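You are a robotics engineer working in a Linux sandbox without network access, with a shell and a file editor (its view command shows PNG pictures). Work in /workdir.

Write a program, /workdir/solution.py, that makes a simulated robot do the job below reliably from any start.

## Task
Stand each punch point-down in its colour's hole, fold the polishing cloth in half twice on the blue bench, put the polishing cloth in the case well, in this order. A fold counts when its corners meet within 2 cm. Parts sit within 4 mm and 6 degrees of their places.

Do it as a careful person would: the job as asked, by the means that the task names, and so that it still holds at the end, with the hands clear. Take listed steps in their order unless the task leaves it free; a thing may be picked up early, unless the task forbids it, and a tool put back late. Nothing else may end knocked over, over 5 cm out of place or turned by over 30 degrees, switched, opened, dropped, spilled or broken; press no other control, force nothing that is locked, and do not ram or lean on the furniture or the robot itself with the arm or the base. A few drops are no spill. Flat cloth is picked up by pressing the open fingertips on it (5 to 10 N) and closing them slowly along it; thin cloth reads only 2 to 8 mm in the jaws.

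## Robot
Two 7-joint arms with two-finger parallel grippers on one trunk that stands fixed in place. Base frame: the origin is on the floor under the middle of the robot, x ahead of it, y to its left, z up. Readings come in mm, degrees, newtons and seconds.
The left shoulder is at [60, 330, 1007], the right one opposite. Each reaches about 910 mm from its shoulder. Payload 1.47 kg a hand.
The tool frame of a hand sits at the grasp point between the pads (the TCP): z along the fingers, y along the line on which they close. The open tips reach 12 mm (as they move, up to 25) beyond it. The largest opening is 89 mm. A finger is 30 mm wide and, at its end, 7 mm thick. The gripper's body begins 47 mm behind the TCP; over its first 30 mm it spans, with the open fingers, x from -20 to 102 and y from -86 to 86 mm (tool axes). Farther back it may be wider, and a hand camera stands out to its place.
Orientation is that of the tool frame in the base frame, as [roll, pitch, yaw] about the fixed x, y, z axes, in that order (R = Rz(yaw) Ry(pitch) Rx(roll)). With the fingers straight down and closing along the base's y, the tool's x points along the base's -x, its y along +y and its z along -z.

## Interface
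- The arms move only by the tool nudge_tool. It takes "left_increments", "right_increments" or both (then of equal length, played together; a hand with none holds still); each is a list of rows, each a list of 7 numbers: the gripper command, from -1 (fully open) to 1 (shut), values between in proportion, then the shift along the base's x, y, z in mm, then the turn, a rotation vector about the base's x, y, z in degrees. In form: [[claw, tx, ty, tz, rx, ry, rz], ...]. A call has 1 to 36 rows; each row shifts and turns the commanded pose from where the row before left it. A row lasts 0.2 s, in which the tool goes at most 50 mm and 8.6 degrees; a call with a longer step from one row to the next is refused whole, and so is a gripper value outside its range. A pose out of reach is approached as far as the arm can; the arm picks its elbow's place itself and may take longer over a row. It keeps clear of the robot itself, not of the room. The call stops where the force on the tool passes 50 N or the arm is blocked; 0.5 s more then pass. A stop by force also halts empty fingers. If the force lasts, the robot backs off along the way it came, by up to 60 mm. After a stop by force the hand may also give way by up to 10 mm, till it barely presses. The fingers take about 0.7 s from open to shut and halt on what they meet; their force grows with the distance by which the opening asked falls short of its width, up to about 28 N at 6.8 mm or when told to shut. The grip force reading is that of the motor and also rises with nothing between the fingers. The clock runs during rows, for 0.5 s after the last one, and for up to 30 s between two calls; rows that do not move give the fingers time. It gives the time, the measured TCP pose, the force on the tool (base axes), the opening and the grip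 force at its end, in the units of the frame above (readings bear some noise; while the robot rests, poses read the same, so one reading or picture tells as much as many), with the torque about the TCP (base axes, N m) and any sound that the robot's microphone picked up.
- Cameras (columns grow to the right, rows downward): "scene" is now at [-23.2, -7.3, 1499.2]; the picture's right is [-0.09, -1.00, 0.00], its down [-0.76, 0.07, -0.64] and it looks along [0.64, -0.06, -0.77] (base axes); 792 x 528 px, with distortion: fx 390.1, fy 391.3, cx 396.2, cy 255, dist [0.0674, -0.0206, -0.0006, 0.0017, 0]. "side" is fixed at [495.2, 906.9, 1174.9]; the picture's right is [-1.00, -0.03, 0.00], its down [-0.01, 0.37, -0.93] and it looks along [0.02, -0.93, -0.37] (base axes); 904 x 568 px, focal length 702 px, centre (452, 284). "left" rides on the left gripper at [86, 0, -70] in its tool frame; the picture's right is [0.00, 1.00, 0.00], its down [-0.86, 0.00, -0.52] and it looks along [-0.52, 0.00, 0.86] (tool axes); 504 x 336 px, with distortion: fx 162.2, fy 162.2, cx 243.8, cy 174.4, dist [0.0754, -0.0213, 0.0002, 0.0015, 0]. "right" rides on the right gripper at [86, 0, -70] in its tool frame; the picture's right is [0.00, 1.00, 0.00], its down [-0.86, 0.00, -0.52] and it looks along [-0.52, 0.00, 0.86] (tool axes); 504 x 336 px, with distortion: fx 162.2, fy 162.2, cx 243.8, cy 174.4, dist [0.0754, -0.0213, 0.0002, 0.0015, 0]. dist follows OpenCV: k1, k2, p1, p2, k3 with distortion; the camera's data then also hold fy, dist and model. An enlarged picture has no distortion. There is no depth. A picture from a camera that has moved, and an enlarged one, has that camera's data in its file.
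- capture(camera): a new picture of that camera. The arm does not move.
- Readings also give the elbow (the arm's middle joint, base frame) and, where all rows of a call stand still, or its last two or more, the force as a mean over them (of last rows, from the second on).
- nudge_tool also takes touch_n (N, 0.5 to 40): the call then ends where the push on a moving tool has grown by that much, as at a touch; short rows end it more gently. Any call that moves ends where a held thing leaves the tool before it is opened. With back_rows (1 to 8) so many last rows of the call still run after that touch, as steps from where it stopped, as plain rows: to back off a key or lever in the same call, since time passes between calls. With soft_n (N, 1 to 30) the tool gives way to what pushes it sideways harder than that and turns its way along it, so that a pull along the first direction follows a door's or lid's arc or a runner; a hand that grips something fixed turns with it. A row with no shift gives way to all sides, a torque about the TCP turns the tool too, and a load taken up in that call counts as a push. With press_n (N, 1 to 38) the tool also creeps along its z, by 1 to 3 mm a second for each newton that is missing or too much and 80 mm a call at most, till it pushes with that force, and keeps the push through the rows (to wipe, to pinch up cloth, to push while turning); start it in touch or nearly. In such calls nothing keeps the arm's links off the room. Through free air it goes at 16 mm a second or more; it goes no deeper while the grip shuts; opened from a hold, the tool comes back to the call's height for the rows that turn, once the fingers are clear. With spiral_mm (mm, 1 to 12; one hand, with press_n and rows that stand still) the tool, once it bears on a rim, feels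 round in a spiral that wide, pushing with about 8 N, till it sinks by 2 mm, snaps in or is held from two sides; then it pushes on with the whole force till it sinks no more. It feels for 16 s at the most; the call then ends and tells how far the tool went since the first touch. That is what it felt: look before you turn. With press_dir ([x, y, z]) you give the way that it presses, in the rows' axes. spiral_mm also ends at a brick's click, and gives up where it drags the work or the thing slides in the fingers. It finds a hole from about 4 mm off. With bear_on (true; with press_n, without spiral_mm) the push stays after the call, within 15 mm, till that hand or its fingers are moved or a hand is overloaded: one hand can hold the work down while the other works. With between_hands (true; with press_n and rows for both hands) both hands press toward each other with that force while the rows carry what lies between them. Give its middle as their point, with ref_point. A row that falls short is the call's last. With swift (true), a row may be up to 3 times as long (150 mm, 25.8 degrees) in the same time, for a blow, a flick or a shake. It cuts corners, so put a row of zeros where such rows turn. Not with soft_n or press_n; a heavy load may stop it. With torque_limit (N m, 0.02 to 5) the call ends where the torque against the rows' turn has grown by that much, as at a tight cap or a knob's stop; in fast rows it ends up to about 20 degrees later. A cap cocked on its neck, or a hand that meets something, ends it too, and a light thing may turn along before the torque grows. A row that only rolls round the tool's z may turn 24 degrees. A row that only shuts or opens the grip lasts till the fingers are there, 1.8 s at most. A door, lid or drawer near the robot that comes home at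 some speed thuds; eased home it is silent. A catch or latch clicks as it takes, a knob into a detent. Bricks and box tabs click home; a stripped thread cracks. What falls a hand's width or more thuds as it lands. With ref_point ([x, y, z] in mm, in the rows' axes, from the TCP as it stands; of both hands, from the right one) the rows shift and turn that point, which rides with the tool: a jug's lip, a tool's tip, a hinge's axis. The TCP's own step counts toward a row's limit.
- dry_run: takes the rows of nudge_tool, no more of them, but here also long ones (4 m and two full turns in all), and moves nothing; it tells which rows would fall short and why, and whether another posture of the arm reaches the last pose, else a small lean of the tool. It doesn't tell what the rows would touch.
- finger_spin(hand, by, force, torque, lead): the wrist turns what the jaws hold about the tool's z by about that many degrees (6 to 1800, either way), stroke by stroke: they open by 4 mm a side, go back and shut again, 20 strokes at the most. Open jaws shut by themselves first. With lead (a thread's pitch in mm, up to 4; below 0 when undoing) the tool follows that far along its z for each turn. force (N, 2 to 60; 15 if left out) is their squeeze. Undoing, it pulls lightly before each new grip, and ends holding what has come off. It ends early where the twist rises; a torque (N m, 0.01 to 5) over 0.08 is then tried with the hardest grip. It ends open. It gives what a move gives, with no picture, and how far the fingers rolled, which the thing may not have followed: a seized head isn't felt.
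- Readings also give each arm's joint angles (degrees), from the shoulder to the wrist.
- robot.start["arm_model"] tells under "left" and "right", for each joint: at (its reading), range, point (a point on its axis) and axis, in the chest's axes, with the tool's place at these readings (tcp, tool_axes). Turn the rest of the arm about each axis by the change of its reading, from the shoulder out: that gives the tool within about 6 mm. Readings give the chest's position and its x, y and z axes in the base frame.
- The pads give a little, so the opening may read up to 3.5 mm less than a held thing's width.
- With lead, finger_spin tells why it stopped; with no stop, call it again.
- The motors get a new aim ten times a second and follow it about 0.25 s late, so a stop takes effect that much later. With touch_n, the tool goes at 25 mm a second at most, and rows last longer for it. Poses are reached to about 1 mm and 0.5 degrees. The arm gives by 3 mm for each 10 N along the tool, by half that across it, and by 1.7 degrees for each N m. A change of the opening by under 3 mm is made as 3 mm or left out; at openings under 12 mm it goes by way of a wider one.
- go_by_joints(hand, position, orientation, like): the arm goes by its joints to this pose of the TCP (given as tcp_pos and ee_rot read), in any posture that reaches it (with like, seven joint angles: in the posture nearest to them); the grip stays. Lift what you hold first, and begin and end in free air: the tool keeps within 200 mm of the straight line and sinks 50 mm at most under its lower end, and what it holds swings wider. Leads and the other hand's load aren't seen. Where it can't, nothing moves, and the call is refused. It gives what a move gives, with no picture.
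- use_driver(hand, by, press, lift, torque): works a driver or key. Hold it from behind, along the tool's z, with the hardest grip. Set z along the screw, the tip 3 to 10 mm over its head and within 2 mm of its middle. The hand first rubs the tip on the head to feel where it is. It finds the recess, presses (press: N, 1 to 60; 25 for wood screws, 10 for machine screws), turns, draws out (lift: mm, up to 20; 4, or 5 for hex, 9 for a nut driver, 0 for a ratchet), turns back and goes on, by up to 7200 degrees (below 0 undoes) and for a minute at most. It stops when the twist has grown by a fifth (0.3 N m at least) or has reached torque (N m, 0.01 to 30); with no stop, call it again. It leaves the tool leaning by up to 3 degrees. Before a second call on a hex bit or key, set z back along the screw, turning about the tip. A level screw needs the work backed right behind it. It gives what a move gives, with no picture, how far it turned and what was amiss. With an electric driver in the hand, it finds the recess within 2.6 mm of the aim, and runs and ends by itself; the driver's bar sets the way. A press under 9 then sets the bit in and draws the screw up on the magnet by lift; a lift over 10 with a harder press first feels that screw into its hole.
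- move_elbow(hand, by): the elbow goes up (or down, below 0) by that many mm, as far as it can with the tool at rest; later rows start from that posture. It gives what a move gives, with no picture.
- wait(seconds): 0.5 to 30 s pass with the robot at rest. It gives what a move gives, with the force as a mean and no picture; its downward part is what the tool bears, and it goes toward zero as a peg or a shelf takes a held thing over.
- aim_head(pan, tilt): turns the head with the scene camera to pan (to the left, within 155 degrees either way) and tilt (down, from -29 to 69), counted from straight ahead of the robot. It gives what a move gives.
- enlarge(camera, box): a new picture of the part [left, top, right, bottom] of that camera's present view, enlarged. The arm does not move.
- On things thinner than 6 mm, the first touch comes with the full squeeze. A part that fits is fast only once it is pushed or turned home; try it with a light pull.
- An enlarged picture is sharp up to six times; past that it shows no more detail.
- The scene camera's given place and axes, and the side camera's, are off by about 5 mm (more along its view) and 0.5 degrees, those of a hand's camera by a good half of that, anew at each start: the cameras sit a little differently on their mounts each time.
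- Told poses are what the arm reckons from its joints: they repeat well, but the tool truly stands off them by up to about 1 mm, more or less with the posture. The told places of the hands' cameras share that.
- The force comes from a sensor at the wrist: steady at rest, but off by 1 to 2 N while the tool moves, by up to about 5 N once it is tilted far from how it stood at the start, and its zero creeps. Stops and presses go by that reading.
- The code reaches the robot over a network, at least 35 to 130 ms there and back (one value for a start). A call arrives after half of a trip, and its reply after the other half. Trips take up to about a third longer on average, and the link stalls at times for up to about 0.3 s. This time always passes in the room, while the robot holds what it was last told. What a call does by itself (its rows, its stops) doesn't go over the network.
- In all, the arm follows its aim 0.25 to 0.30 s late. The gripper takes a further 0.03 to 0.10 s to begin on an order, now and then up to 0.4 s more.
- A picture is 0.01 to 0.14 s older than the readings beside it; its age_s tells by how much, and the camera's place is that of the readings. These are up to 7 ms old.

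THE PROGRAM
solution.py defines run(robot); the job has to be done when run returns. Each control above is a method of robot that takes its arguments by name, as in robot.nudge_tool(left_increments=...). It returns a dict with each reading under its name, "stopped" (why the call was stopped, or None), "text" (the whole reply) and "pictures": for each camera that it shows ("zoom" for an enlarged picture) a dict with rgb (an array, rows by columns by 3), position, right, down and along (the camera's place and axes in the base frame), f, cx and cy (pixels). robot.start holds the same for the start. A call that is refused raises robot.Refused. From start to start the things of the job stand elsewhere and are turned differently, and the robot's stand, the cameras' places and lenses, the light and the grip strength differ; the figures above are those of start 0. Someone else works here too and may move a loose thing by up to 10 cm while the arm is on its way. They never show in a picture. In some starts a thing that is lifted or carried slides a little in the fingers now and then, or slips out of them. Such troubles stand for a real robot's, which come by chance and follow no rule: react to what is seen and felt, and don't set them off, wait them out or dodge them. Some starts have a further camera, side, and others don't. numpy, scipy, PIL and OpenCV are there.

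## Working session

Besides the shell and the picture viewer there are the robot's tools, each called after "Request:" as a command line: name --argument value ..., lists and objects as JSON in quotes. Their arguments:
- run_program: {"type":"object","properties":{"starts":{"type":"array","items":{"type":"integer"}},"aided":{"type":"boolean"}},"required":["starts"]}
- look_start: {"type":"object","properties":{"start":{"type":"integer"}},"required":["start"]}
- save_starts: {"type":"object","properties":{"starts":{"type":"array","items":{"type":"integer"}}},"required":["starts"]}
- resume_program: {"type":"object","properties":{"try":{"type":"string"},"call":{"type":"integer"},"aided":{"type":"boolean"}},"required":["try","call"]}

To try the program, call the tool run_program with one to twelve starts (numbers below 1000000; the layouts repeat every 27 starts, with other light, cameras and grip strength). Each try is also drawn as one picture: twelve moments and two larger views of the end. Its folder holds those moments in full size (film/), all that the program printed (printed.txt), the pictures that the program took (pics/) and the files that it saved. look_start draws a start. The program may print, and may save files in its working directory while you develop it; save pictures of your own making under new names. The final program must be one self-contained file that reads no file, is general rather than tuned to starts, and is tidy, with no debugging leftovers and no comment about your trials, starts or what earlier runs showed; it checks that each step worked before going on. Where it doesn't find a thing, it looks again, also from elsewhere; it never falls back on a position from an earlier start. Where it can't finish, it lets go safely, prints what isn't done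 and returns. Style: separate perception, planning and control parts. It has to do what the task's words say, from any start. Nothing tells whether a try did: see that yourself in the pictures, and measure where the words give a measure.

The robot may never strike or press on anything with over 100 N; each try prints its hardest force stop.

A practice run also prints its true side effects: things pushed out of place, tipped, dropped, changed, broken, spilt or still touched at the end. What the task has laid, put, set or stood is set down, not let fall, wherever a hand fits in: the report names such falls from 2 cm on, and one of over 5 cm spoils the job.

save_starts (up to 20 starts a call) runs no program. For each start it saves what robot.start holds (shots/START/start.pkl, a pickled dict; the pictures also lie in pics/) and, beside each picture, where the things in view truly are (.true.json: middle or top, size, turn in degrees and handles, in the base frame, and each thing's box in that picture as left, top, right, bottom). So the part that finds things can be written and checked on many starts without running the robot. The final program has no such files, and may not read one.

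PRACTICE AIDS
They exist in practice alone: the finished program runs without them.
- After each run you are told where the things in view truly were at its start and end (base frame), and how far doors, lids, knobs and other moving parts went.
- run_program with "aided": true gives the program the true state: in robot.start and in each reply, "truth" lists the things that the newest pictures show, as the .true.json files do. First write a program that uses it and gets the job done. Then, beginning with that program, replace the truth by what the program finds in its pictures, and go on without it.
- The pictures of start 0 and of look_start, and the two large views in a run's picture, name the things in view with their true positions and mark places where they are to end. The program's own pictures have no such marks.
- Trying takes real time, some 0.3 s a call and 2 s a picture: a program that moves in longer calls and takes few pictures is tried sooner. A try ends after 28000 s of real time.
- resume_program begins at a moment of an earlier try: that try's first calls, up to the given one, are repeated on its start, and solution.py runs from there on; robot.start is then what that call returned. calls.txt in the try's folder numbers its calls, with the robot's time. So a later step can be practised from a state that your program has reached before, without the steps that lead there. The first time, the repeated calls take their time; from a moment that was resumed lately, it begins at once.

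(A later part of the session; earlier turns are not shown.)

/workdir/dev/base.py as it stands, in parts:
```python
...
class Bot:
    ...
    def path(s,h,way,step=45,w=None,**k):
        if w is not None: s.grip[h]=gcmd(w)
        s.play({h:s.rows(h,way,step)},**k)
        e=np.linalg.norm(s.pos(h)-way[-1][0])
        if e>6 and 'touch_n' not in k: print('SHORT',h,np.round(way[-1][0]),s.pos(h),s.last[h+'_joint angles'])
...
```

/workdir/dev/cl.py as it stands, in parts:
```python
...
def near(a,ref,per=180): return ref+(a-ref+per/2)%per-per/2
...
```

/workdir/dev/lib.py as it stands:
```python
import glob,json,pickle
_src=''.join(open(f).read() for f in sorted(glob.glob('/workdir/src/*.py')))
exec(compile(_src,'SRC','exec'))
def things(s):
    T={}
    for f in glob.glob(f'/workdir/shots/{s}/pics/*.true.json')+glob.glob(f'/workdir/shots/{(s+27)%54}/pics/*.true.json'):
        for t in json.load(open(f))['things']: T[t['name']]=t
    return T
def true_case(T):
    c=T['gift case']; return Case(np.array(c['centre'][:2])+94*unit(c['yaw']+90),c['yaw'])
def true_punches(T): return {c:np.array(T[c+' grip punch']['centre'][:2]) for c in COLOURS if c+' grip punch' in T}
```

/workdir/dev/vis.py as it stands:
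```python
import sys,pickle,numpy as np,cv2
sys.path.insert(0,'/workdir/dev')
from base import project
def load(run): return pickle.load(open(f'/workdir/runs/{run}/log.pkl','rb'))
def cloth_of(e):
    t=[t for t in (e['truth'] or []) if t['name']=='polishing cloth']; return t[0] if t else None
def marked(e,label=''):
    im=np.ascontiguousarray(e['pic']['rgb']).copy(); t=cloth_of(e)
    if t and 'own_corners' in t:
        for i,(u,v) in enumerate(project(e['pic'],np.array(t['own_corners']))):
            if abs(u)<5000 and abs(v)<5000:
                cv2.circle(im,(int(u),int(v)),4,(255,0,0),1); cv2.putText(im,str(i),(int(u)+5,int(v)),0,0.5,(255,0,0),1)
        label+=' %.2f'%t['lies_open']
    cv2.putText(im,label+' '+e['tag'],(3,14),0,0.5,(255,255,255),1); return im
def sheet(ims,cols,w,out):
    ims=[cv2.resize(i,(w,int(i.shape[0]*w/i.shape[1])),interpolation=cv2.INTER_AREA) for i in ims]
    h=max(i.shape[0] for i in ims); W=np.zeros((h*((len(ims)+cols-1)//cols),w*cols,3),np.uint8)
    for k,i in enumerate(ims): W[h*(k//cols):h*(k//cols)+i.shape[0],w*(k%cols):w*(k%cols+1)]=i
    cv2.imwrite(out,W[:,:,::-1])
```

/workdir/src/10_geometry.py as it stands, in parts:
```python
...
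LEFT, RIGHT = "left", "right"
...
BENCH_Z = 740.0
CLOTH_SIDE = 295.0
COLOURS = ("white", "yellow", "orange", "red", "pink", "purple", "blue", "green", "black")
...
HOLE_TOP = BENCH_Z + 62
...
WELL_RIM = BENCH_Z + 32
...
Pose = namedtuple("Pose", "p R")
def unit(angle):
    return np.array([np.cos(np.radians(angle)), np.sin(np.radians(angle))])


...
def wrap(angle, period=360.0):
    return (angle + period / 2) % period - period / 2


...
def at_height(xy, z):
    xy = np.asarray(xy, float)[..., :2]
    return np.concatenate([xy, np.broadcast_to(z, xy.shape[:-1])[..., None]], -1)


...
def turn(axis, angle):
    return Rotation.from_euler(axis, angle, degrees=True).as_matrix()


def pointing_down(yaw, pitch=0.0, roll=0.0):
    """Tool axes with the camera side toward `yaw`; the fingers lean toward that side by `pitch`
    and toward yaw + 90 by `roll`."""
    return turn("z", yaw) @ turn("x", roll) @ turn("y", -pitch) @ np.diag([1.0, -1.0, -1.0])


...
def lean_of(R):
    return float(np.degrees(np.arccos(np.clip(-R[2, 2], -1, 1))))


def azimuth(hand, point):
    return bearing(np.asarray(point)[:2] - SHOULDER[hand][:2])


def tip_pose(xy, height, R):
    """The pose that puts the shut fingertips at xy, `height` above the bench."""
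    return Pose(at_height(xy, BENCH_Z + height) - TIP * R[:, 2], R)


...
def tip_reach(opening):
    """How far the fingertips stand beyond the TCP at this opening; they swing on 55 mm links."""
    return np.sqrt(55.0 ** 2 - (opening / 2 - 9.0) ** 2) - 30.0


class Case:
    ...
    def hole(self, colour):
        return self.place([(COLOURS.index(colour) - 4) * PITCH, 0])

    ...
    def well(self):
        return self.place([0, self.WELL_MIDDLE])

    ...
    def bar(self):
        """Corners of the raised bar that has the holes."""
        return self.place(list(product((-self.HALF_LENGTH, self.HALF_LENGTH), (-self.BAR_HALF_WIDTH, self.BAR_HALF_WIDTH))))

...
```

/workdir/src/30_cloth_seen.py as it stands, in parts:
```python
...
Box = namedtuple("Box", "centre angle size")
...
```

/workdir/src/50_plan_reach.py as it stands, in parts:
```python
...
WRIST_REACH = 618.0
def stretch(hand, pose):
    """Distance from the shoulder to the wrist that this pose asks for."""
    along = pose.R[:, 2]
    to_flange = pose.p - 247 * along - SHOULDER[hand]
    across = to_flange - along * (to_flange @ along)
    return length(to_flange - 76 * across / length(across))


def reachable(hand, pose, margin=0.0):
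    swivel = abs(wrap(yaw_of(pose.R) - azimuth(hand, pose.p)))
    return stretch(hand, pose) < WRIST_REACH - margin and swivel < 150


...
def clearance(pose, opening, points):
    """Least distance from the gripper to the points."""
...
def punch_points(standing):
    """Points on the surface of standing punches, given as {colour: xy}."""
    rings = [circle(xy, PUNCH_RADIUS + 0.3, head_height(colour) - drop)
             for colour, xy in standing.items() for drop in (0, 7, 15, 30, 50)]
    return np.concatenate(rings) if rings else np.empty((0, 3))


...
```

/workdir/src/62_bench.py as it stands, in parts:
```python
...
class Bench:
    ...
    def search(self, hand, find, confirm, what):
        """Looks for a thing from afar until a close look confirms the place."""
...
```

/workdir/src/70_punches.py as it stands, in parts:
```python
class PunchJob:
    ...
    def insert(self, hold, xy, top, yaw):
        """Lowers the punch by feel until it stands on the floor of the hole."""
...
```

Request:
run_program --starts '[11,7,8]' --aided true

```text
start 11: the program ran to its end; ended at 84 s after 49 calls; force stops 0; side effects: none; picture: runs/026_start11/film.png
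truly, at the start (base frame, mm): gift case middle [682.0, -45.0, 771.0], turned -19.0 degrees; white grip punch middle [537.0, -319.0, 802.0], turned -79.0 degrees; yellow grip punch middle [415.0, -343.0, 804.0], turned -79.0 degrees; orange grip punch middle [598.0, -307.0, 806.0], turned -79.0 degrees; red grip punch middle [476.0, -331.0, 808.0], turned -79.0 degrees; pink grip punch middle [628.0, -300.0, 810.0], turned -79.0 degrees; purple grip punch middle [385.0, -350.0, 812.0], turned -79.0 degrees; blue grip punch middle [507.0, -325.0, 814.0], turned -79.0 degrees; green grip punch middle [567.0, -313.0, 816.0], turned -79.0 degrees; black grip punch middle [446.0, -337.0, 818.0], turned -79.0 degrees; polishing cloth middle [444.0, 318.0, 754.0], its own corners [[483.0, 384.0, 741.0], [532.0, 310.0, 741.0], [490.0, 206.0, 741.0], [294.0, 366.0, 741.0]], 42% lying open; blue bench top [655.0, 50.0, 740.0], turned -90.0 degrees; case well top [676.0, -63.0, 746.0], turned -19.0 degrees
truly, at the end (base frame, mm): gift case middle [682.0, -45.0, 771.0], turned -19.0 degrees; white grip punch middle [537.0, -319.0, 802.0], turned -79.0 degrees; yellow grip punch middle [415.0, -343.0, 804.0], turned -79.0 degrees; orange grip punch middle [598.0, -307.0, 806.0], turned -79.0 degrees; red grip punch middle [476.0, -331.0, 808.0], turned -79.0 degrees; pink grip punch middle [628.0, -300.0, 810.0], turned -79.0 degrees; purple grip punch middle [385.0, -350.0, 812.0], turned -79.0 degrees; blue grip punch middle [507.0, -325.0, 814.0], turned -79.0 degrees; green grip punch middle [567.0, -313.0, 816.0], turned -79.0 degrees; black grip punch middle [446.0, -337.0, 818.0], turned -79.0 degrees; polishing cloth middle [454.0, 418.0, 744.0], its own corners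 [[633.0, 484.0, 741.0], [573.0, 374.0, 746.0], [305.0, 360.0, 747.0], [355.0, 577.0, 741.0]], 73% lying open; blue bench top [655.0, 50.0, 740.0], turned -90.0 degrees; case well top [676.0, -63.0, 746.0], turned -19.0 degrees; tempering block middle [507.0, -325.0, 771.0], turned 11.0 degrees
#12 24 mount left [-0.7, 1.2, 5.7, 0.1, -0.3, 0.2]
#15 28 case err [0.1, -0.3] edge 230.9 424.1
#19 32 start 483,384,1 532,310,1 490,206,1 294,366,1 open 0.42 top 50.0 d [89, 112, 253, 190, 178, 244]
    area 0.404 box [245. 198.] corners 2@3:3 1@32:26 1@50:30 0@37:22 0@46:68 3@73:52 3@4:17
#19 32 pin [470.5, 226.4] 137.8 42.2
 #22 38.8 l [246.9, 480.5, 766.0] F [1.5, -1.3, 6.7] w 0.0 17.9
#23 39 edge 387,484,14 356,390,5 275,478,1 216,580,-51 open 0.34 top 52.0 d [99, 120, 129, 207, 113, 243]
#25 42 hang 355,562,15 364,450,3 272,478,1 227,604,-108 open 0.37 top 54.0 d [113, 96, 173, 182, 119, 234]
#29 49 hung0 397,613,11 536,614,11 637,478,1 367,363,1 open 0.66 top 40.0 d [139, 170, 293, 252, 276, 303]
    area 0.641 box [291. 272.] corners 3@4:15 2@2:11 1@32:14 1@6:42 0@43:31
#29 49 pin [535.5, 591.3] 187.6 -7.6
 #32 56.1 l [246.8, 480.4, 766.8] F [1.7, 0.7, 6.6] w 0.0 15.2
#33 56 edge 208,419,-147 249,503,3 384,546,1 334,289,1 open 0.45 top 37.0 d [177, 142, 262, 234, 263, 230]
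#35 59 hang 276,609,-171 245,500,3 220,463,-233 234,516,-340 open 0.16 top 3.0 d [208, 240, 120, 197, 168, 344]
#39 66 hung1 453,661,1 612,501,11 377,341,6 228,482,1 open 0.83 top 23.0 d [226, 284, 205, 288, 329, 385]
    area 0.801 box [316. 253.] corners 2@38:9 1@29:28 1@6:14 0@2:6 3@4:7
#39 66 pin [450.6, 633.0] 263.6 -83.6
 #42 74.0 l [246.9, 481.6, 765.9] F [1.0, 1.2, 5.9] w 0.0 17.7
#43 74 edge 274,483,1 360,569,9 391,307,13 230,305,-53 open 0.6 top 25.0 d [122, 264, 174, 191, 212, 301]
#45 77 hang 270,479,1 331,536,6 324,274,12 243,311,-112 open 0.48 top 28.0 d [84, 262, 153, 204, 212, 269]
#49 84 hung2 633,484,1 573,374,6 305,360,7 355,577,1 open 0.73 top 30.0 d [125, 268, 223, 293, 351, 298]
    area 0.697 box [293. 258.] corners 2@34:4 1@31:20 1@6:38 0@1:18 3@4:13
sim 84.1 real 280 calls 49

start 7: the program ran to its end; ended at 84 s after 51 calls; force stops 0; side effects: none; picture: runs/026_start7/film.png
truly, at the start (base frame, mm): gift case middle [696.0, 9.0, 771.0], turned 66.0 degrees; white grip punch middle [578.0, -247.0, 802.0], turned -80.0 degrees; yellow grip punch middle [456.0, -267.0, 804.0], turned -80.0 degrees; orange grip punch middle [639.0, -236.0, 806.0], turned -80.0 degrees; red grip punch middle [517.0, -257.0, 808.0], turned -80.0 degrees; pink grip punch middle [670.0, -231.0, 810.0], turned -80.0 degrees; purple grip punch middle [425.0, -273.0, 812.0], turned -80.0 degrees; blue grip punch middle [548.0, -252.0, 814.0], turned -80.0 degrees; green grip punch middle [609.0, -241.0, 816.0], turned -80.0 degrees; black grip punch middle [487.0, -262.0, 818.0], turned -80.0 degrees; polishing cloth middle [580.0, 359.0, 758.0], its own corners [[605.0, 430.0, 741.0], [689.0, 337.0, 754.0], [635.0, 257.0, 741.0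], [503.0, 365.0, 743.0]], 37% lying open; blue bench top [755.0, 150.0, 740.0], turned -90.0 degrees; case well top [713.0, 1.0, 746.0], turned 66.0 degrees; tempering block middle [548.0, -252.0, 771.0], turned 10.0 degrees
truly, at the end (base frame, mm): gift case middle [696.0, 9.0, 771.0], turned 66.0 degrees; white grip punch middle [578.0, -247.0, 802.0], turned -80.0 degrees; yellow grip punch middle [456.0, -267.0, 804.0], turned -80.0 degrees; orange grip punch middle [639.0, -236.0, 806.0], turned -80.0 degrees; red grip punch middle [517.0, -257.0, 808.0], turned -80.0 degrees; pink grip punch middle [670.0, -231.0, 810.0], turned -80.0 degrees; purple grip punch middle [425.0, -273.0, 812.0], turned -80.0 degrees; blue grip punch middle [548.0, -252.0, 814.0], turned -80.0 degrees; green grip punch middle [609.0, -241.0, 816.0], turned -80.0 degrees; black grip punch middle [487.0, -262.0, 818.0], turned -80.0 degrees; polishing cloth middle [610.0, 421.0, 745.0], its own corners [[786.0, 352.0, 744.0], [506.0, 264.0, 741.0], [456.0, 555.0, 741.0], [736.0, 485.0, 741.0]], 80% lying open; blue bench top [755.0, 150.0, 740.0], turned -90.0 degrees; case well top [713.0, 1.0, 746.0], turned 66.0 degrees
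#12 22 mount left [-0.2, 1.3, 1.1, -0.1, 0.1, 0.0]
#15 26 case err [0.1, 0.9] edge 330.0 425.0
#19 29 start 605,430,1 689,337,14 635,257,1 503,365,3 open 0.37 top 56.0 d [126, 97, 171, 121, 176, 188]
    area 0.351 box [213. 199.] corners 2@3:9 1@2:5 0@58:37 0@32:59 0@49:53 3@48:13 3@30:30 3@40:52
#19 29 pin [662.1, 333.7] 184.0 -4.0
 #22 35.9 l [345.7, 480.0, 766.2] F [2.0, -0.5, 5.8] w 0.0 23.1
#23 36 edge 284,578,-18 371,474,1 261,518,-216 375,619,-285 open 0.17 top 14.0 d [137, 247, 167, 285, 208, 321]
#25 39 hang 360,582,-220 368,473,1 302,516,-217 349,485,-362 open 0.17 top 14.0 d [247, 232, 156, 172, 88, 364]
#29 46 hung0 529,679,6 737,475,1 523,282,1 317,484,-5 open 0.98 top 6.0 d [291, 288, 289, 288, 397, 420]
    area 0.943 box [300. 292.] corners 2@5:11 1@3:7 0@1:3 3@12:37
#29 46 pin [529.1, 652.7] 267.6 -87.6
 #32 53.6 l [345.4, 480.9, 766.1] F [1.5, 1.6, 7.0] w 0.0 22.8
#33 54 edge 372,481,1 529,572,1 557,288,1 328,309,-61 open 0.71 top 37.0 d [181, 285, 238, 188, 267, 337]
#35 56 hang 369,478,0 505,527,1 490,240,1 344,311,-121 open 0.61 top 35.0 d [145, 287, 203, 208, 267, 296]
#39 64 hung1 732,486,2 688,278,1 399,288,1 453,580,1 open 0.88 top 30.0 d [213, 289, 297, 294, 387, 383]
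    area 0.846 box [294. 292.] corners 2@6:13 1@5:8 0@3:9 3@3:3
#39 64 pin [468.1, 555.8] -59.9 -120.1
 #42 72.4 l [345.0, 481.5, 766.1] F [2.2, 1.0, 6.0] w 0.0 23.0
#43 72 edge 529,597,4 615,316,1 322,278,1 372,486,1 open 0.82 top 36.0 d [294, 295, 214, 192, 380, 297]
#45 75 hang 496,594,3 531,304,1 318,324,-91 370,481,1 open 0.63 top 39.0 d [292, 233, 189, 169, 337, 239]
#51 84 hung2 786,352,4 506,264,1 456,555,1 736,485,1 open 0.8 top 34.0 d [294, 295, 289, 142, 387, 319]
    area 0.757 box [292. 292.] corners 1@4:8 0@1:10 3@43:51 3@2:9 2@4:9
sim 84.3 real 273 calls 51

start 8: the program ran to its end; ended at 90 s after 51 calls; force stops 0; side effects: none; picture: runs/026_start8/film.png
truly, at the start (base frame, mm): gift case middle [686.0, -80.0, 771.0], turned 92.0 degrees; white grip punch middle [738.0, -380.0, 802.0], turned -80.0 degrees; yellow grip punch middle [615.0, -401.0, 804.0], turned -80.0 degrees; orange grip punch middle [799.0, -369.0, 806.0], turned -80.0 degrees; red grip punch middle [677.0, -390.0, 808.0], turned -80.0 degrees; pink grip punch middle [829.0, -364.0, 810.0], turned -80.0 degrees; purple grip punch middle [585.0, -406.0, 812.0], turned -80.0 degrees; blue grip punch middle [707.0, -385.0, 814.0], turned -80.0 degrees; green grip punch middle [768.0, -374.0, 816.0], turned -80.0 degrees; black grip punch middle [646.0, -395.0, 818.0], turned -80.0 degrees; polishing cloth middle [677.0, 242.0, 758.0], its own corners [[698.0, 310.0, 741.0], [770.0, 245.0, 741.0], [744.0, 148.0, 744.0], [597.0, 285.0, 741.0]], 35% lying open; blue bench top [855.0, 50.0, 740.0], turned -90.0 degrees; case well top [705.0, -79.0, 746.0], turned 92.0 degrees; tempering block middle [707.0, -385.0, 771.0], turned 10.0 degrees
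truly, at the end (base frame, mm): gift case middle [686.0, -80.0, 771.0], turned 92.0 degrees; white grip punch middle [738.0, -380.0, 802.0], turned -80.0 degrees; yellow grip punch middle [615.0, -401.0, 804.0], turned -80.0 degrees; orange grip punch middle [799.0, -369.0, 806.0], turned -80.0 degrees; red grip punch middle [677.0, -390.0, 808.0], turned -80.0 degrees; pink grip punch middle [829.0, -364.0, 810.0], turned -80.0 degrees; purple grip punch middle [585.0, -406.0, 812.0], turned -80.0 degrees; blue grip punch middle [707.0, -385.0, 814.0], turned -80.0 degrees; green grip punch middle [768.0, -374.0, 816.0], turned -80.0 degrees; black grip punch middle [646.0, -395.0, 818.0], turned -80.0 degrees; polishing cloth middle [751.0, 549.0, 749.0], its own corners [[838.0, 480.0, 742.0], [574.0, 508.0, 741.0], [753.0, 741.0, 741.0], [890.0, 491.0, 741.0]], 65% lying open; blue bench top [855.0, 50.0, 740.0], turned -90.0 degrees; case well top [705.0, -79.0, 746.0], turned 92.0 degrees
#12 24 mount left [2.8, -0.1, 2.5, -0.1, 0.0, -0.3]
#15 28 case err [0.8, -0.9] edge 432.5 422.5
#19 32 start 698,310,1 770,245,1 744,148,4 597,285,1 open 0.35 top 58.0 d [97, 100, 201, 104, 168, 178]
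    area 0.335 box [204. 197.] corners 3@108:60 3@82:82 3@90:22 2@1:9 1@38:55 1@3:37 1@57:36 0@52:54 3@23:69 3@10:21 3@58:59
#19 32 pin [721.8, 159.9] 153.6 26.4
 #22 39.4 l [448.9, 480.4, 766.7] F [1.9, -1.7, 7.0] w 0.0 20.0
#23 39 edge 523,510,1 510,419,3 474,477,1 440,550,-78 open 0.24 top 56.0 d [92, 68, 113, 121, 59, 169]
#25 42 hang 475,607,1 532,532,1 471,476,1 440,581,-163 open 0.25 top 45.0 d [94, 83, 197, 170, 131, 194]
#29 50 hung0 483,601,1 617,636,1 831,479,1 564,362,1 open 0.71 top 39.0 d [138, 265, 292, 252, 369, 279]
    area 0.686 box [296. 269.] corners 3@5:6 2@2:11 1@16:46 1@32:47 0@71:60 0@49:39 0@6:46
#29 50 pin [577.8, 389.3] 67.9 112.1
 #32 57.4 l [447.9, 480.6, 766.7] F [1.4, -0.7, 5.9] w 0.0 20.0
#33 57 edge 416,666,-6 625,628,1 607,364,1 475,475,1 open 0.61 top 44.0 d [213, 265, 172, 200, 357, 214]
#35 60 hang 416,637,-73 571,647,1 583,378,1 470,473,1 open 0.49 top 44.0 d [172, 269, 148, 188, 317, 201]
#39 69 hung1 561,398,7 552,621,1 831,603,1 834,482,1 open 0.63 top 41.0 d [223, 280, 121, 286, 339, 314]
    area 0.607 box [282. 221.] corners 0@4:5 3@1:11 2@1:12 1@7:13
#39 69 pin [581.5, 419.9] 50.8 129.2
 #42 77.1 l [448.2, 480.1, 766.6] F [1.3, -1.1, 6.0] w 0.0 18.1
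#43 77 edge 477,476,1 468,614,1 755,575,1 599,370,1 open 0.6 top 36.0 d [138, 290, 258, 162, 295, 277]
#45 80 hang 473,476,1 468,671,1 742,565,1 536,388,1 open 0.62 top 44.0 d [195, 294, 272, 108, 283, 291]
#51 90 hung2 838,480,2 574,508,1 753,741,1 890,491,1 open 0.65 top 48.0 d [265, 294, 285, 53, 274, 316]
    area 0.627 box [275. 288.] corners 0@37:52 0@22:33 3@2:13 2@3:14 1@7:6
sim 90.2 real 306 calls 51
```

```bash
cd /workdir; cat > dev/show.py <<'E'
#!/usr/bin/env python3
import sys,glob,os,re; sys.path.insert(0,'/workdir/dev')
from vis import *
run=sys.argv[1]; cols=int(sys.argv[2]); w=int(sys.argv[3]); pat=sys.argv[4] if len(sys.argv)>4 else '.'
ims=[]
for d in sorted(glob.glob(f'/workdir/runs/{run}*')):
    n=os.path.basename(d)
    if not os.path.exists(d+'/log.pkl'): continue
    L=load(n); L=[e for e,nx in zip(L,L[1:]+[None]) if not(nx and nx['n']==e['n']+1 and nx['tag']==e['tag'] and nx['cam']==e['cam'] and e['pic'].get('dist'))]
    ims+=[marked(e,n[9:]) for e in L if re.search(pat,e['tag']) and not(e['tag']=='start' and e['cam']=='scene')]
sheet(ims,cols,w,'/workdir/v/a.png')
E
python dev/show.py 026 7 275 'start|hang|hung'
```

```text
Traceback (most recent call last):
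  File "/workdir/dev/show.py", line 9, in <module>
    L=load(n); L=[e for e,nx in zip(L,L[1:]+[None]) if not(nx and nx['n']==e['n']+1 and nx['tag']==e['tag'] and nx['cam']==e['cam'] and e['pic'].get('dist'))]
                                                                                                                                        ~~~~~~~~~~~~^^^^^^^^
ValueError: The truth value of an array with more than one element is ambiguous. Use a.any() or a.all()
```

View /workdir/v/a.png

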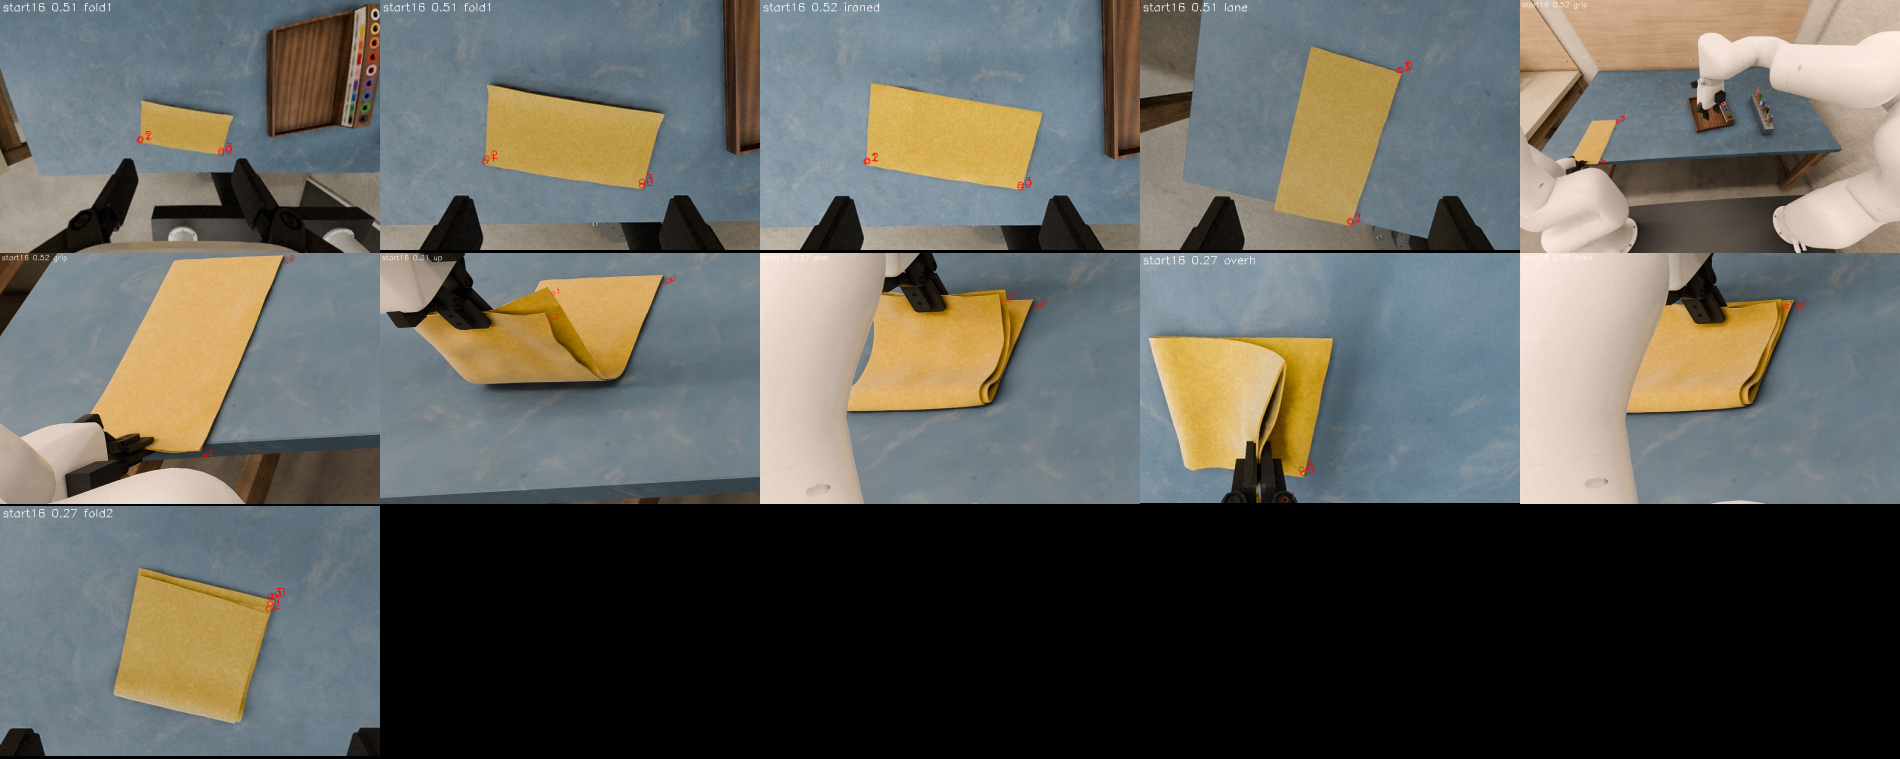

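```bash
cd /workdir; sed -i "s/e\['pic'\].get('dist'))\]/e['pic'].get('dist') is not None)]/" dev/show.py; python dev/show.py 026 7 275 'start|hang|hung'
```

```text
(no output)
```

View /workdir/v/a.png

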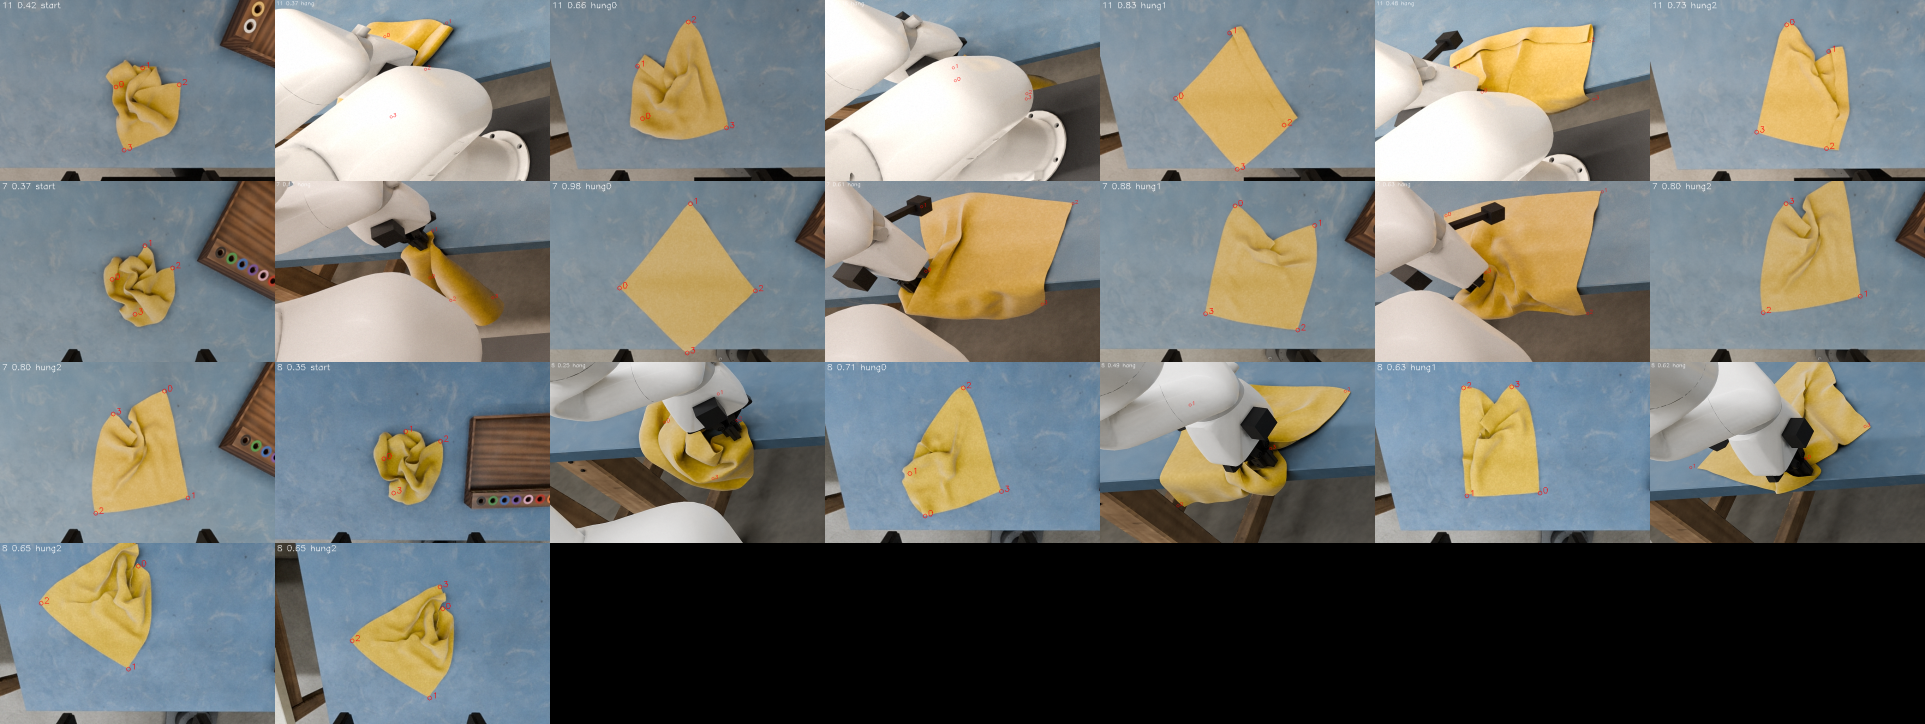

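```bash
cd /workdir; cat > src/54_plan_cloth.py <<'E'


WRIST_NEAR = 150.0
SHOVE_OPENING = 80.0
PINCH_OPENING = 60.0
PINCH_INSET = 18.0
GRIP_DEPTH = 22.0           # how much of an edge the jaws take
GRIP_GAP = 9.0              # between the fingertips and the bench's edge
FOLD_LANE = 620.0           # the y at which the left hand has room to work level with the bench's edge


def in_reach(hand, pose_at, leans):
    """The first of the leans at which the wrist is neither too far from the shoulder nor too near."""
    for lean in leans:
        pose = pose_at(lean)
        if WRIST_NEAR < stretch(hand, pose) < WRIST_REACH - 8:
            break
    return pose


LEANS = sorted(range(-30, 56), key=abs)


def leaning(hand, xy, height, R):
    """Shut fingertips at xy, tilted from R along the arm no more than the reach demands."""
    along = turn("z", azimuth(hand, xy))
    return in_reach(hand, lambda lean: tip_pose(xy, height, along @ turn("y", -lean) @ along.T @ R), LEANS)


def pitched(hand, xy, height, yaw):
    """Like `leaning`, but with both fingertips level."""
    return in_reach(hand, lambda pitch: tip_pose(xy, height, pointing_down(yaw, pitch)), LEANS)


def edgewise(hand, heading, lean):
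    """Tool axes for holding a sheet by its faces: the fingers lean toward `heading` and the jaws
    close in the upright plane of that heading."""
    side = 1 if hand == LEFT else -1
    return pointing_down(heading + side * 90, 0, -side * lean)


def tip_height(pose, opening):
    """How far the lowest point of the fingers stands above the bench."""
    corners = np.array([[x, side * (opening / 2 + 5), tip_reach(opening)] for x in (-11, 11) for side in (-1, 1)])
    return float((pose.p + corners @ pose.R.T)[:, 2].min() - BENCH_Z)


def with_tips_at(pose, opening, height):
    return Pose(pose.p + [0, 0, height - tip_height(pose, opening)], pose.R)


def case_points(case):
    """Points on the case's rim and bar, and on the punches in it."""
    def outline(corners, z):
        return at_height(np.concatenate(np.linspace(corners, np.roll(corners, 1, 0), 24)), z)

    return np.r_[outline(case.corners, WELL_RIM), outline(case.bar, HOLE_TOP),
                 punch_points({colour: case.hole(colour) for colour in COLOURS})]


def room(hand, poses, opening, obstacles):
    """The least clearance along the poses; below zero if one is out of reach."""
    return min(clearance(pose, opening, obstacles) if reachable(hand, pose) else -1.0 for pose in poses)


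def plan_shove(hand, start, goal, by, obstacles, height=0.0):
    """Poses that slide two fingertips from start to goal while turning by that angle, or None."""
    for swivel in sorted(range(-135, 136, 15), key=abs):
        yaw = azimuth(hand, (start + goal) / 2) + swivel - by / 2
        way = [pitched(hand, start + share * (goal - start), height, yaw + share * by)
               for share in np.linspace(0, 1, 5)]
        if max(lean_of(pose.R) for pose in way) < 32 and room(hand, way, SHOVE_OPENING, obstacles) > 10:
            return way
    return None


def plan_hang(corner, edge, lane, lowest):
    """Poses of a pin on the corner: it pushes the cloth off the bench's edge, sweeps along the edge
    till all of it hangs, and draws it back up over the edge, which irons it out."""
    start, brink = corner.point + 26 * unit(corner.inward), edge + 15
    yaw = 0.5 * wrap(corner.inward - 180)
    places = [np.array([brink, start[1]]) * share + start * (1 - share) for share in (0.5, 1)]
    places += [[brink, y] for y in (lane + 190, lane, max(lane - 190, lowest), lane + 40, lane)]
    places += [[brink + x, lane] for x in (100, 200, 300, 385)]
    return ([leaning(LEFT, start, 0, pointing_down(yaw))]
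            + [leaning(LEFT, np.array(xy), 0, pointing_down(-yaw)) for xy in places])


def tent_way(hand, xy, angle, back):
    """Poses of a hand that pinches the cloth's middle line at xy, lifts it till both halves hang,
    and lays them down together away from the robot; None if out of reach."""
    stations = [(0, 0), (0, 60), (0, 155), (-back, 150), (5 - back, 125), (80 - back, 55), (130 - back, 16),
                (145 - back, 10)]
    for pitch in range(0, 41, 2):
        way = [tip_pose(xy + along * unit(angle), height, pointing_down(angle + 90, pitch)) for along, height in stations]
        if all(reachable(hand, pose, 6) for pose in way):
            return way
    return None


def tent_back(xy, angle, edge):
    return max(0.0, (xy[0] - edge - 35) / unit(angle)[0])


def plan_fold_site(case, edge):
    """Where the flat cloth should lie for the first fold: near enough for the right hand, with room for it."""
    obstacles, half = case_points(case), CLOTH_SIDE / 2
    best_cost, best = np.inf, None
    for angle, x, y in product(range(-30, 1, 10), (140, 160, 180), range(160, 340, 20)):
        centre = np.array([edge + x, case.left_end + y])
        spot = centre - (half - PINCH_INSET) * unit(angle + 90)
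        back = tent_back(spot, angle, edge)
        way = tent_way(RIGHT, spot, angle, back)
        inside = (obstacles[:, :2] - centre) @ np.array([unit(angle), unit(angle + 90)]).T
        if way is None or (np.abs(inside) < [max(half, 150 - back) + 15, half + 15]).all(1).any():
            continue
        cost = (lean_of(way[0].R) + 3 * max(0, 25 - room(RIGHT, way, PINCH_OPENING, obstacles))
                - 0.1 * angle - 0.03 * x - 0.01 * y)
        if cost < best_cost:
            best_cost, best = cost, Box(centre, angle, None)
    return best


def page_turn(strip, grip):
    """Poses that carry the strip's near end, held at `grip`, over onto its far end."""
    span = 2 * (strip.centre - grip) @ unit(strip.angle)
    stations = [(0.02, 40, 35), (0.16, 100, 15), (0.41, 125, 0), (0.7, 100, -8), (0.93, 50, -10), (1.0, 14, -10)]
    return [leaning(LEFT, grip + share * span * unit(strip.angle), height, edgewise(LEFT, strip.angle, lean))
            for share, height, lean in stations]


def lay_way(hand, case, heading, flip):
    """Poses that lower the folded cloth, held by an edge, into the well and lay it toward `heading`."""
    hanging = CLOTH_SIDE / 2 - GRIP_DEPTH
    end = hanging - CLOTH_SIDE / 4
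    stations = [(hanging, 300, 0), (hanging, hanging + 22, 0), (hanging - 12, hanging - 6, 5), (75, 78, 12),
                (22, 32, 15), (0, 16, 15)]
    return [leaning(hand, case.well + (along - end) * unit(heading), height,
                    edgewise(hand, heading, lean) @ turn("z", flip)) for along, height, lean in stations]


def plan_lay(case, edge):
    """(hand, heading, poses) for laying the cloth along the well."""
    obstacles, choices = case_points(case), []
    for hand, heading in product((LEFT, RIGHT), (case.angle, case.angle + 180)):
        way = lay_way(hand, case, heading, 0)
        skew = max(np.degrees(np.arcsin(abs(pose.R[2, 0]))) for pose in way[1:])
        free = min(room(hand, way, 0, obstacles), room(hand, way[-1:], 50, obstacles))
        cost = skew + 3 * max(0, 12 - free) + (3 + max(0, 330 - edge) / 5) * (hand == RIGHT)
        choices.append((cost, hand, heading, way, skew, free))
    return min(choices, key=lambda choice: choice[0])
E
sed -i 's/return self.place(list(product((-self.HALF_LENGTH, self.HALF_LENGTH), (-self.BAR_HALF_WIDTH, self.BAR_HALF_WIDTH))))/return self.place(np.array([[1, 1], [-1, 1], [-1, -1], [1, -1]]) * [self.HALF_LENGTH, self.BAR_HALF_WIDTH])/' src/10_geometry.py
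cat > /tmp/p.py <<'E'
exec(open('/workdir/dev/lib.py').read())
import time
for s in range(27):
    T=things(s); c=true_case(T); xe=T['blue bench']['top'][0]-423; t0=time.time()
    b=plan_fold_site(c,xe); t1=time.time()-t0
    if b:
        spot=b.centre-(147.5-18)*unit(b.angle+90); w=tent_way(RIGHT,spot,b.angle,tent_back(spot,b.angle,xe))
        txt='site %s %d pitch %.0f room %.0f'%((b.centre-[xe,c.left_end]).round(),b.angle,lean_of(w[0].R),room(RIGHT,w,60,case_points(c)))
    else: txt='NONE'
    L=plan_lay(c,xe); print(s,xe,txt,'%.1fs'%t1,'| lay',L[1],round(wrap(L[2])),'skew %.0f free %.0f lean %.0f'%(L[4],L[5],lean_of(L[3][-1].R)),'cost %.0f'%L[0])
E
python /tmp/p.py
```

```text
0 332.0 site [180. 280.] -30 pitch 34 room 28 0.6s | lay left 159 skew 1 free 25 lean 8 cost 1
1 332.0 site [180. 220.] 0 pitch 0 room 85 0.2s | lay left 2 skew 14 free 27 lean 15 cost 14
2 332.0 site [140. 180.] -20 pitch 0 room 35 0.4s | lay left -120 skew 7 free 17 lean 15 cost 7
3 382.0 site [140. 240.] -30 pitch 4 room 25 0.4s | lay right 76 skew 4 free 28 lean 15 cost 7
4 332.0 site [180. 180.] 0 pitch 0 room 37 0.3s | lay left -8 skew 10 free 27 lean 15 cost 10
5 382.0 site [140. 180.] 0 pitch 6 room 32 0.4s | lay right -103 skew 9 free 35 lean 11 cost 12
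6 332.0 site [140. 200.] -30 pitch 14 room 28 0.6s | lay left -10 skew 2 free 27 lean 15 cost 2
7 332.0 site [140. 160.] -20 pitch 2 room 66 0.5s | lay right 66 skew 15 free 28 lean 15 cost 18
8 432.0 site [160. 260.] -30 pitch 12 room 28 0.4s | lay right 92 skew 10 free 28 lean 15 cost 13
9 382.0 site [180. 180.] -10 pitch 0 room 32 0.4s | lay right 104 skew 11 free 17 lean 16 cost 14
10 332.0 site [180. 200.] 0 pitch 0 room 141 0.3s | lay right 33 skew 6 free 28 lean 15 cost 9
11 232.0 site [180. 240.] 0 pitch 0 room 131 0.2s | lay left 161 skew 8 free 8 lean 23 cost 21
12 382.0 site [180. 240.] -30 pitch 28 room 25 0.6s | lay left -95 skew 15 free 23 lean 15 cost 15
13 332.0 site [140. 160.] 0 pitch 0 room 71 0.4s | lay right -153 skew 1 free 25 lean 1 cost 4
14 282.0 site [180. 220.] 0 pitch 0 room 100 0.3s | lay left 133 skew 4 free 35 lean 15 cost 4
15 332.0 site [140. 180.] 0 pitch 0 room 35 0.4s | lay left -8 skew 2 free 27 lean 15 cost 2
16 382.0 site [160. 160.] 0 pitch 0 room 55 0.4s | lay right -169 skew 7 free 11 lean 16 cost 13
17 332.0 site [180. 220.] 0 pitch 0 room 171 0.3s | lay right 45 skew 11 free 28 lean 15 cost 14
18 332.0 site [140. 180.] 0 pitch 18 room 26 0.6s | lay left -18 skew 1 free 27 lean 15 cost 1
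19 282.0 site [140. 240.] -20 pitch 16 room 26 0.5s | lay left -172 skew 0 free 27 lean 15 cost 0
20 332.0 site [140. 200.] -10 pitch 18 room 28 0.6s | lay left -1 skew 4 free 27 lean 15 cost 4
21 332.0 site [140. 180.] -20 pitch 0 room 31 0.5s | lay left -46 skew 3 free 27 lean 15 cost 3
22 332.0 site [180. 200.] 0 pitch 0 room 55 0.3s | lay left -11 skew 5 free 27 lean 15 cost 5
23 332.0 site [160. 180.] 0 pitch 0 room 87 0.4s | lay right 48 skew 5 free 28 lean 15 cost 8
24 332.0 site [180. 220.] 0 pitch 0 room 34 0.2s | lay right -24 skew 0 free 28 lean 15 cost 3
25 332.0 site [180. 240.] 0 pitch 0 room 96 0.2s | lay left -9 skew 14 free 27 lean 15 cost 14
26 332.0 site [140. 160.] -10 pitch 0 room 48 0.4s | lay right -125 skew 6 free 40 lean 6 cost 9
```

```bash
cd /workdir; python - <<'E'
p='src/54_plan_cloth.py'; s=open(p).read()
a=s.index('def tent_way('); b=s.index('def page_turn(')
s=s[:a]+'''def tent_ways(centre, angle, span, edge):
    """For each hand, poses that pinch the cloth's middle line, lift it till both halves hang, and lay
    them down together toward `angle`."""
    across = span / 2 * unit(angle + 90)
    back = max(0.0, (centre[0] - abs(across[0]) - edge - 30) / unit(angle)[0])
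    stations = [(0, 0), (0, 60), (0, 155), (-back, 150), (5 - back, 125), (80 - back, 55), (130 - back, 16),
                (145 - back, 10)]
    return {hand: [pitched(hand, spot + along * unit(angle), height, angle + 90) for along, height in stations]
            for hand, spot in ((LEFT, centre + across), (RIGHT, centre - across))}


def plan_fold_site(case, edge):
    """Where the flat cloth should lie for the first fold: near enough for the right hand, with room for it."""
    obstacles, half = case_points(case), CLOTH_SIDE / 2
    choices = []
    for angle, x, y in product(range(-45, 1, 15), (135, 155, 175), range(160, 340, 20)):
        centre = np.array([edge + x, case.left_end + y])
        inside = (obstacles[:, :2] - centre) @ np.array([unit(angle), unit(angle + 90)]).T
        if np.abs(inside).max(1).min() > half + 15:
            way = tent_ways(centre, angle, CLOTH_SIDE - 2 * PINCH_INSET, edge)[RIGHT]
            cost = (lean_of(way[0].R) + 0.3 * max(lean_of(pose.R) for pose in way) - 0.1 * angle - 0.05 * x - 0.01 * y
                    + 3 * max(0, 20 - room(RIGHT, way, PINCH_OPENING, obstacles)))
            choices.append((cost, Box(centre, angle, None)))
    return min(choices, key=lambda choice: choice[0])[1]


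'''+s[b:]
open(p,'w').write(s)
p='/tmp/p.py'; s=open(p).read()
s=s.replace("spot=b.centre-(147.5-18)*unit(b.angle+90); w=tent_way(RIGHT,spot,b.angle,tent_back(spot,b.angle,xe))","w=tent_ways(b.centre,b.angle,259,xe)[RIGHT]").replace("lean_of(w[0].R),room","lean_of(w[0].R),max(lean_of(q.R) for q in w),room").replace("pitch %.0f","pitch %.0f %.0f").replace("L=plan_lay(c,xe); print(s,xe,txt,'%.1fs'%t1,","print(s,xe,txt,'%.1fs'%t1) #")
open(p,'w').write(s)
E
python /tmp/p.py | awk '$8>5 || $9>15'
```

```text
0 332.0 site [155. 260.] -30 pitch 23 26 room 21 1.3s
19 282.0 site [175. 200.] -30 pitch 7 13 room 20 1.2s
20 332.0 site [135. 180.] -45 pitch 6 11 room 24 1.4s
```

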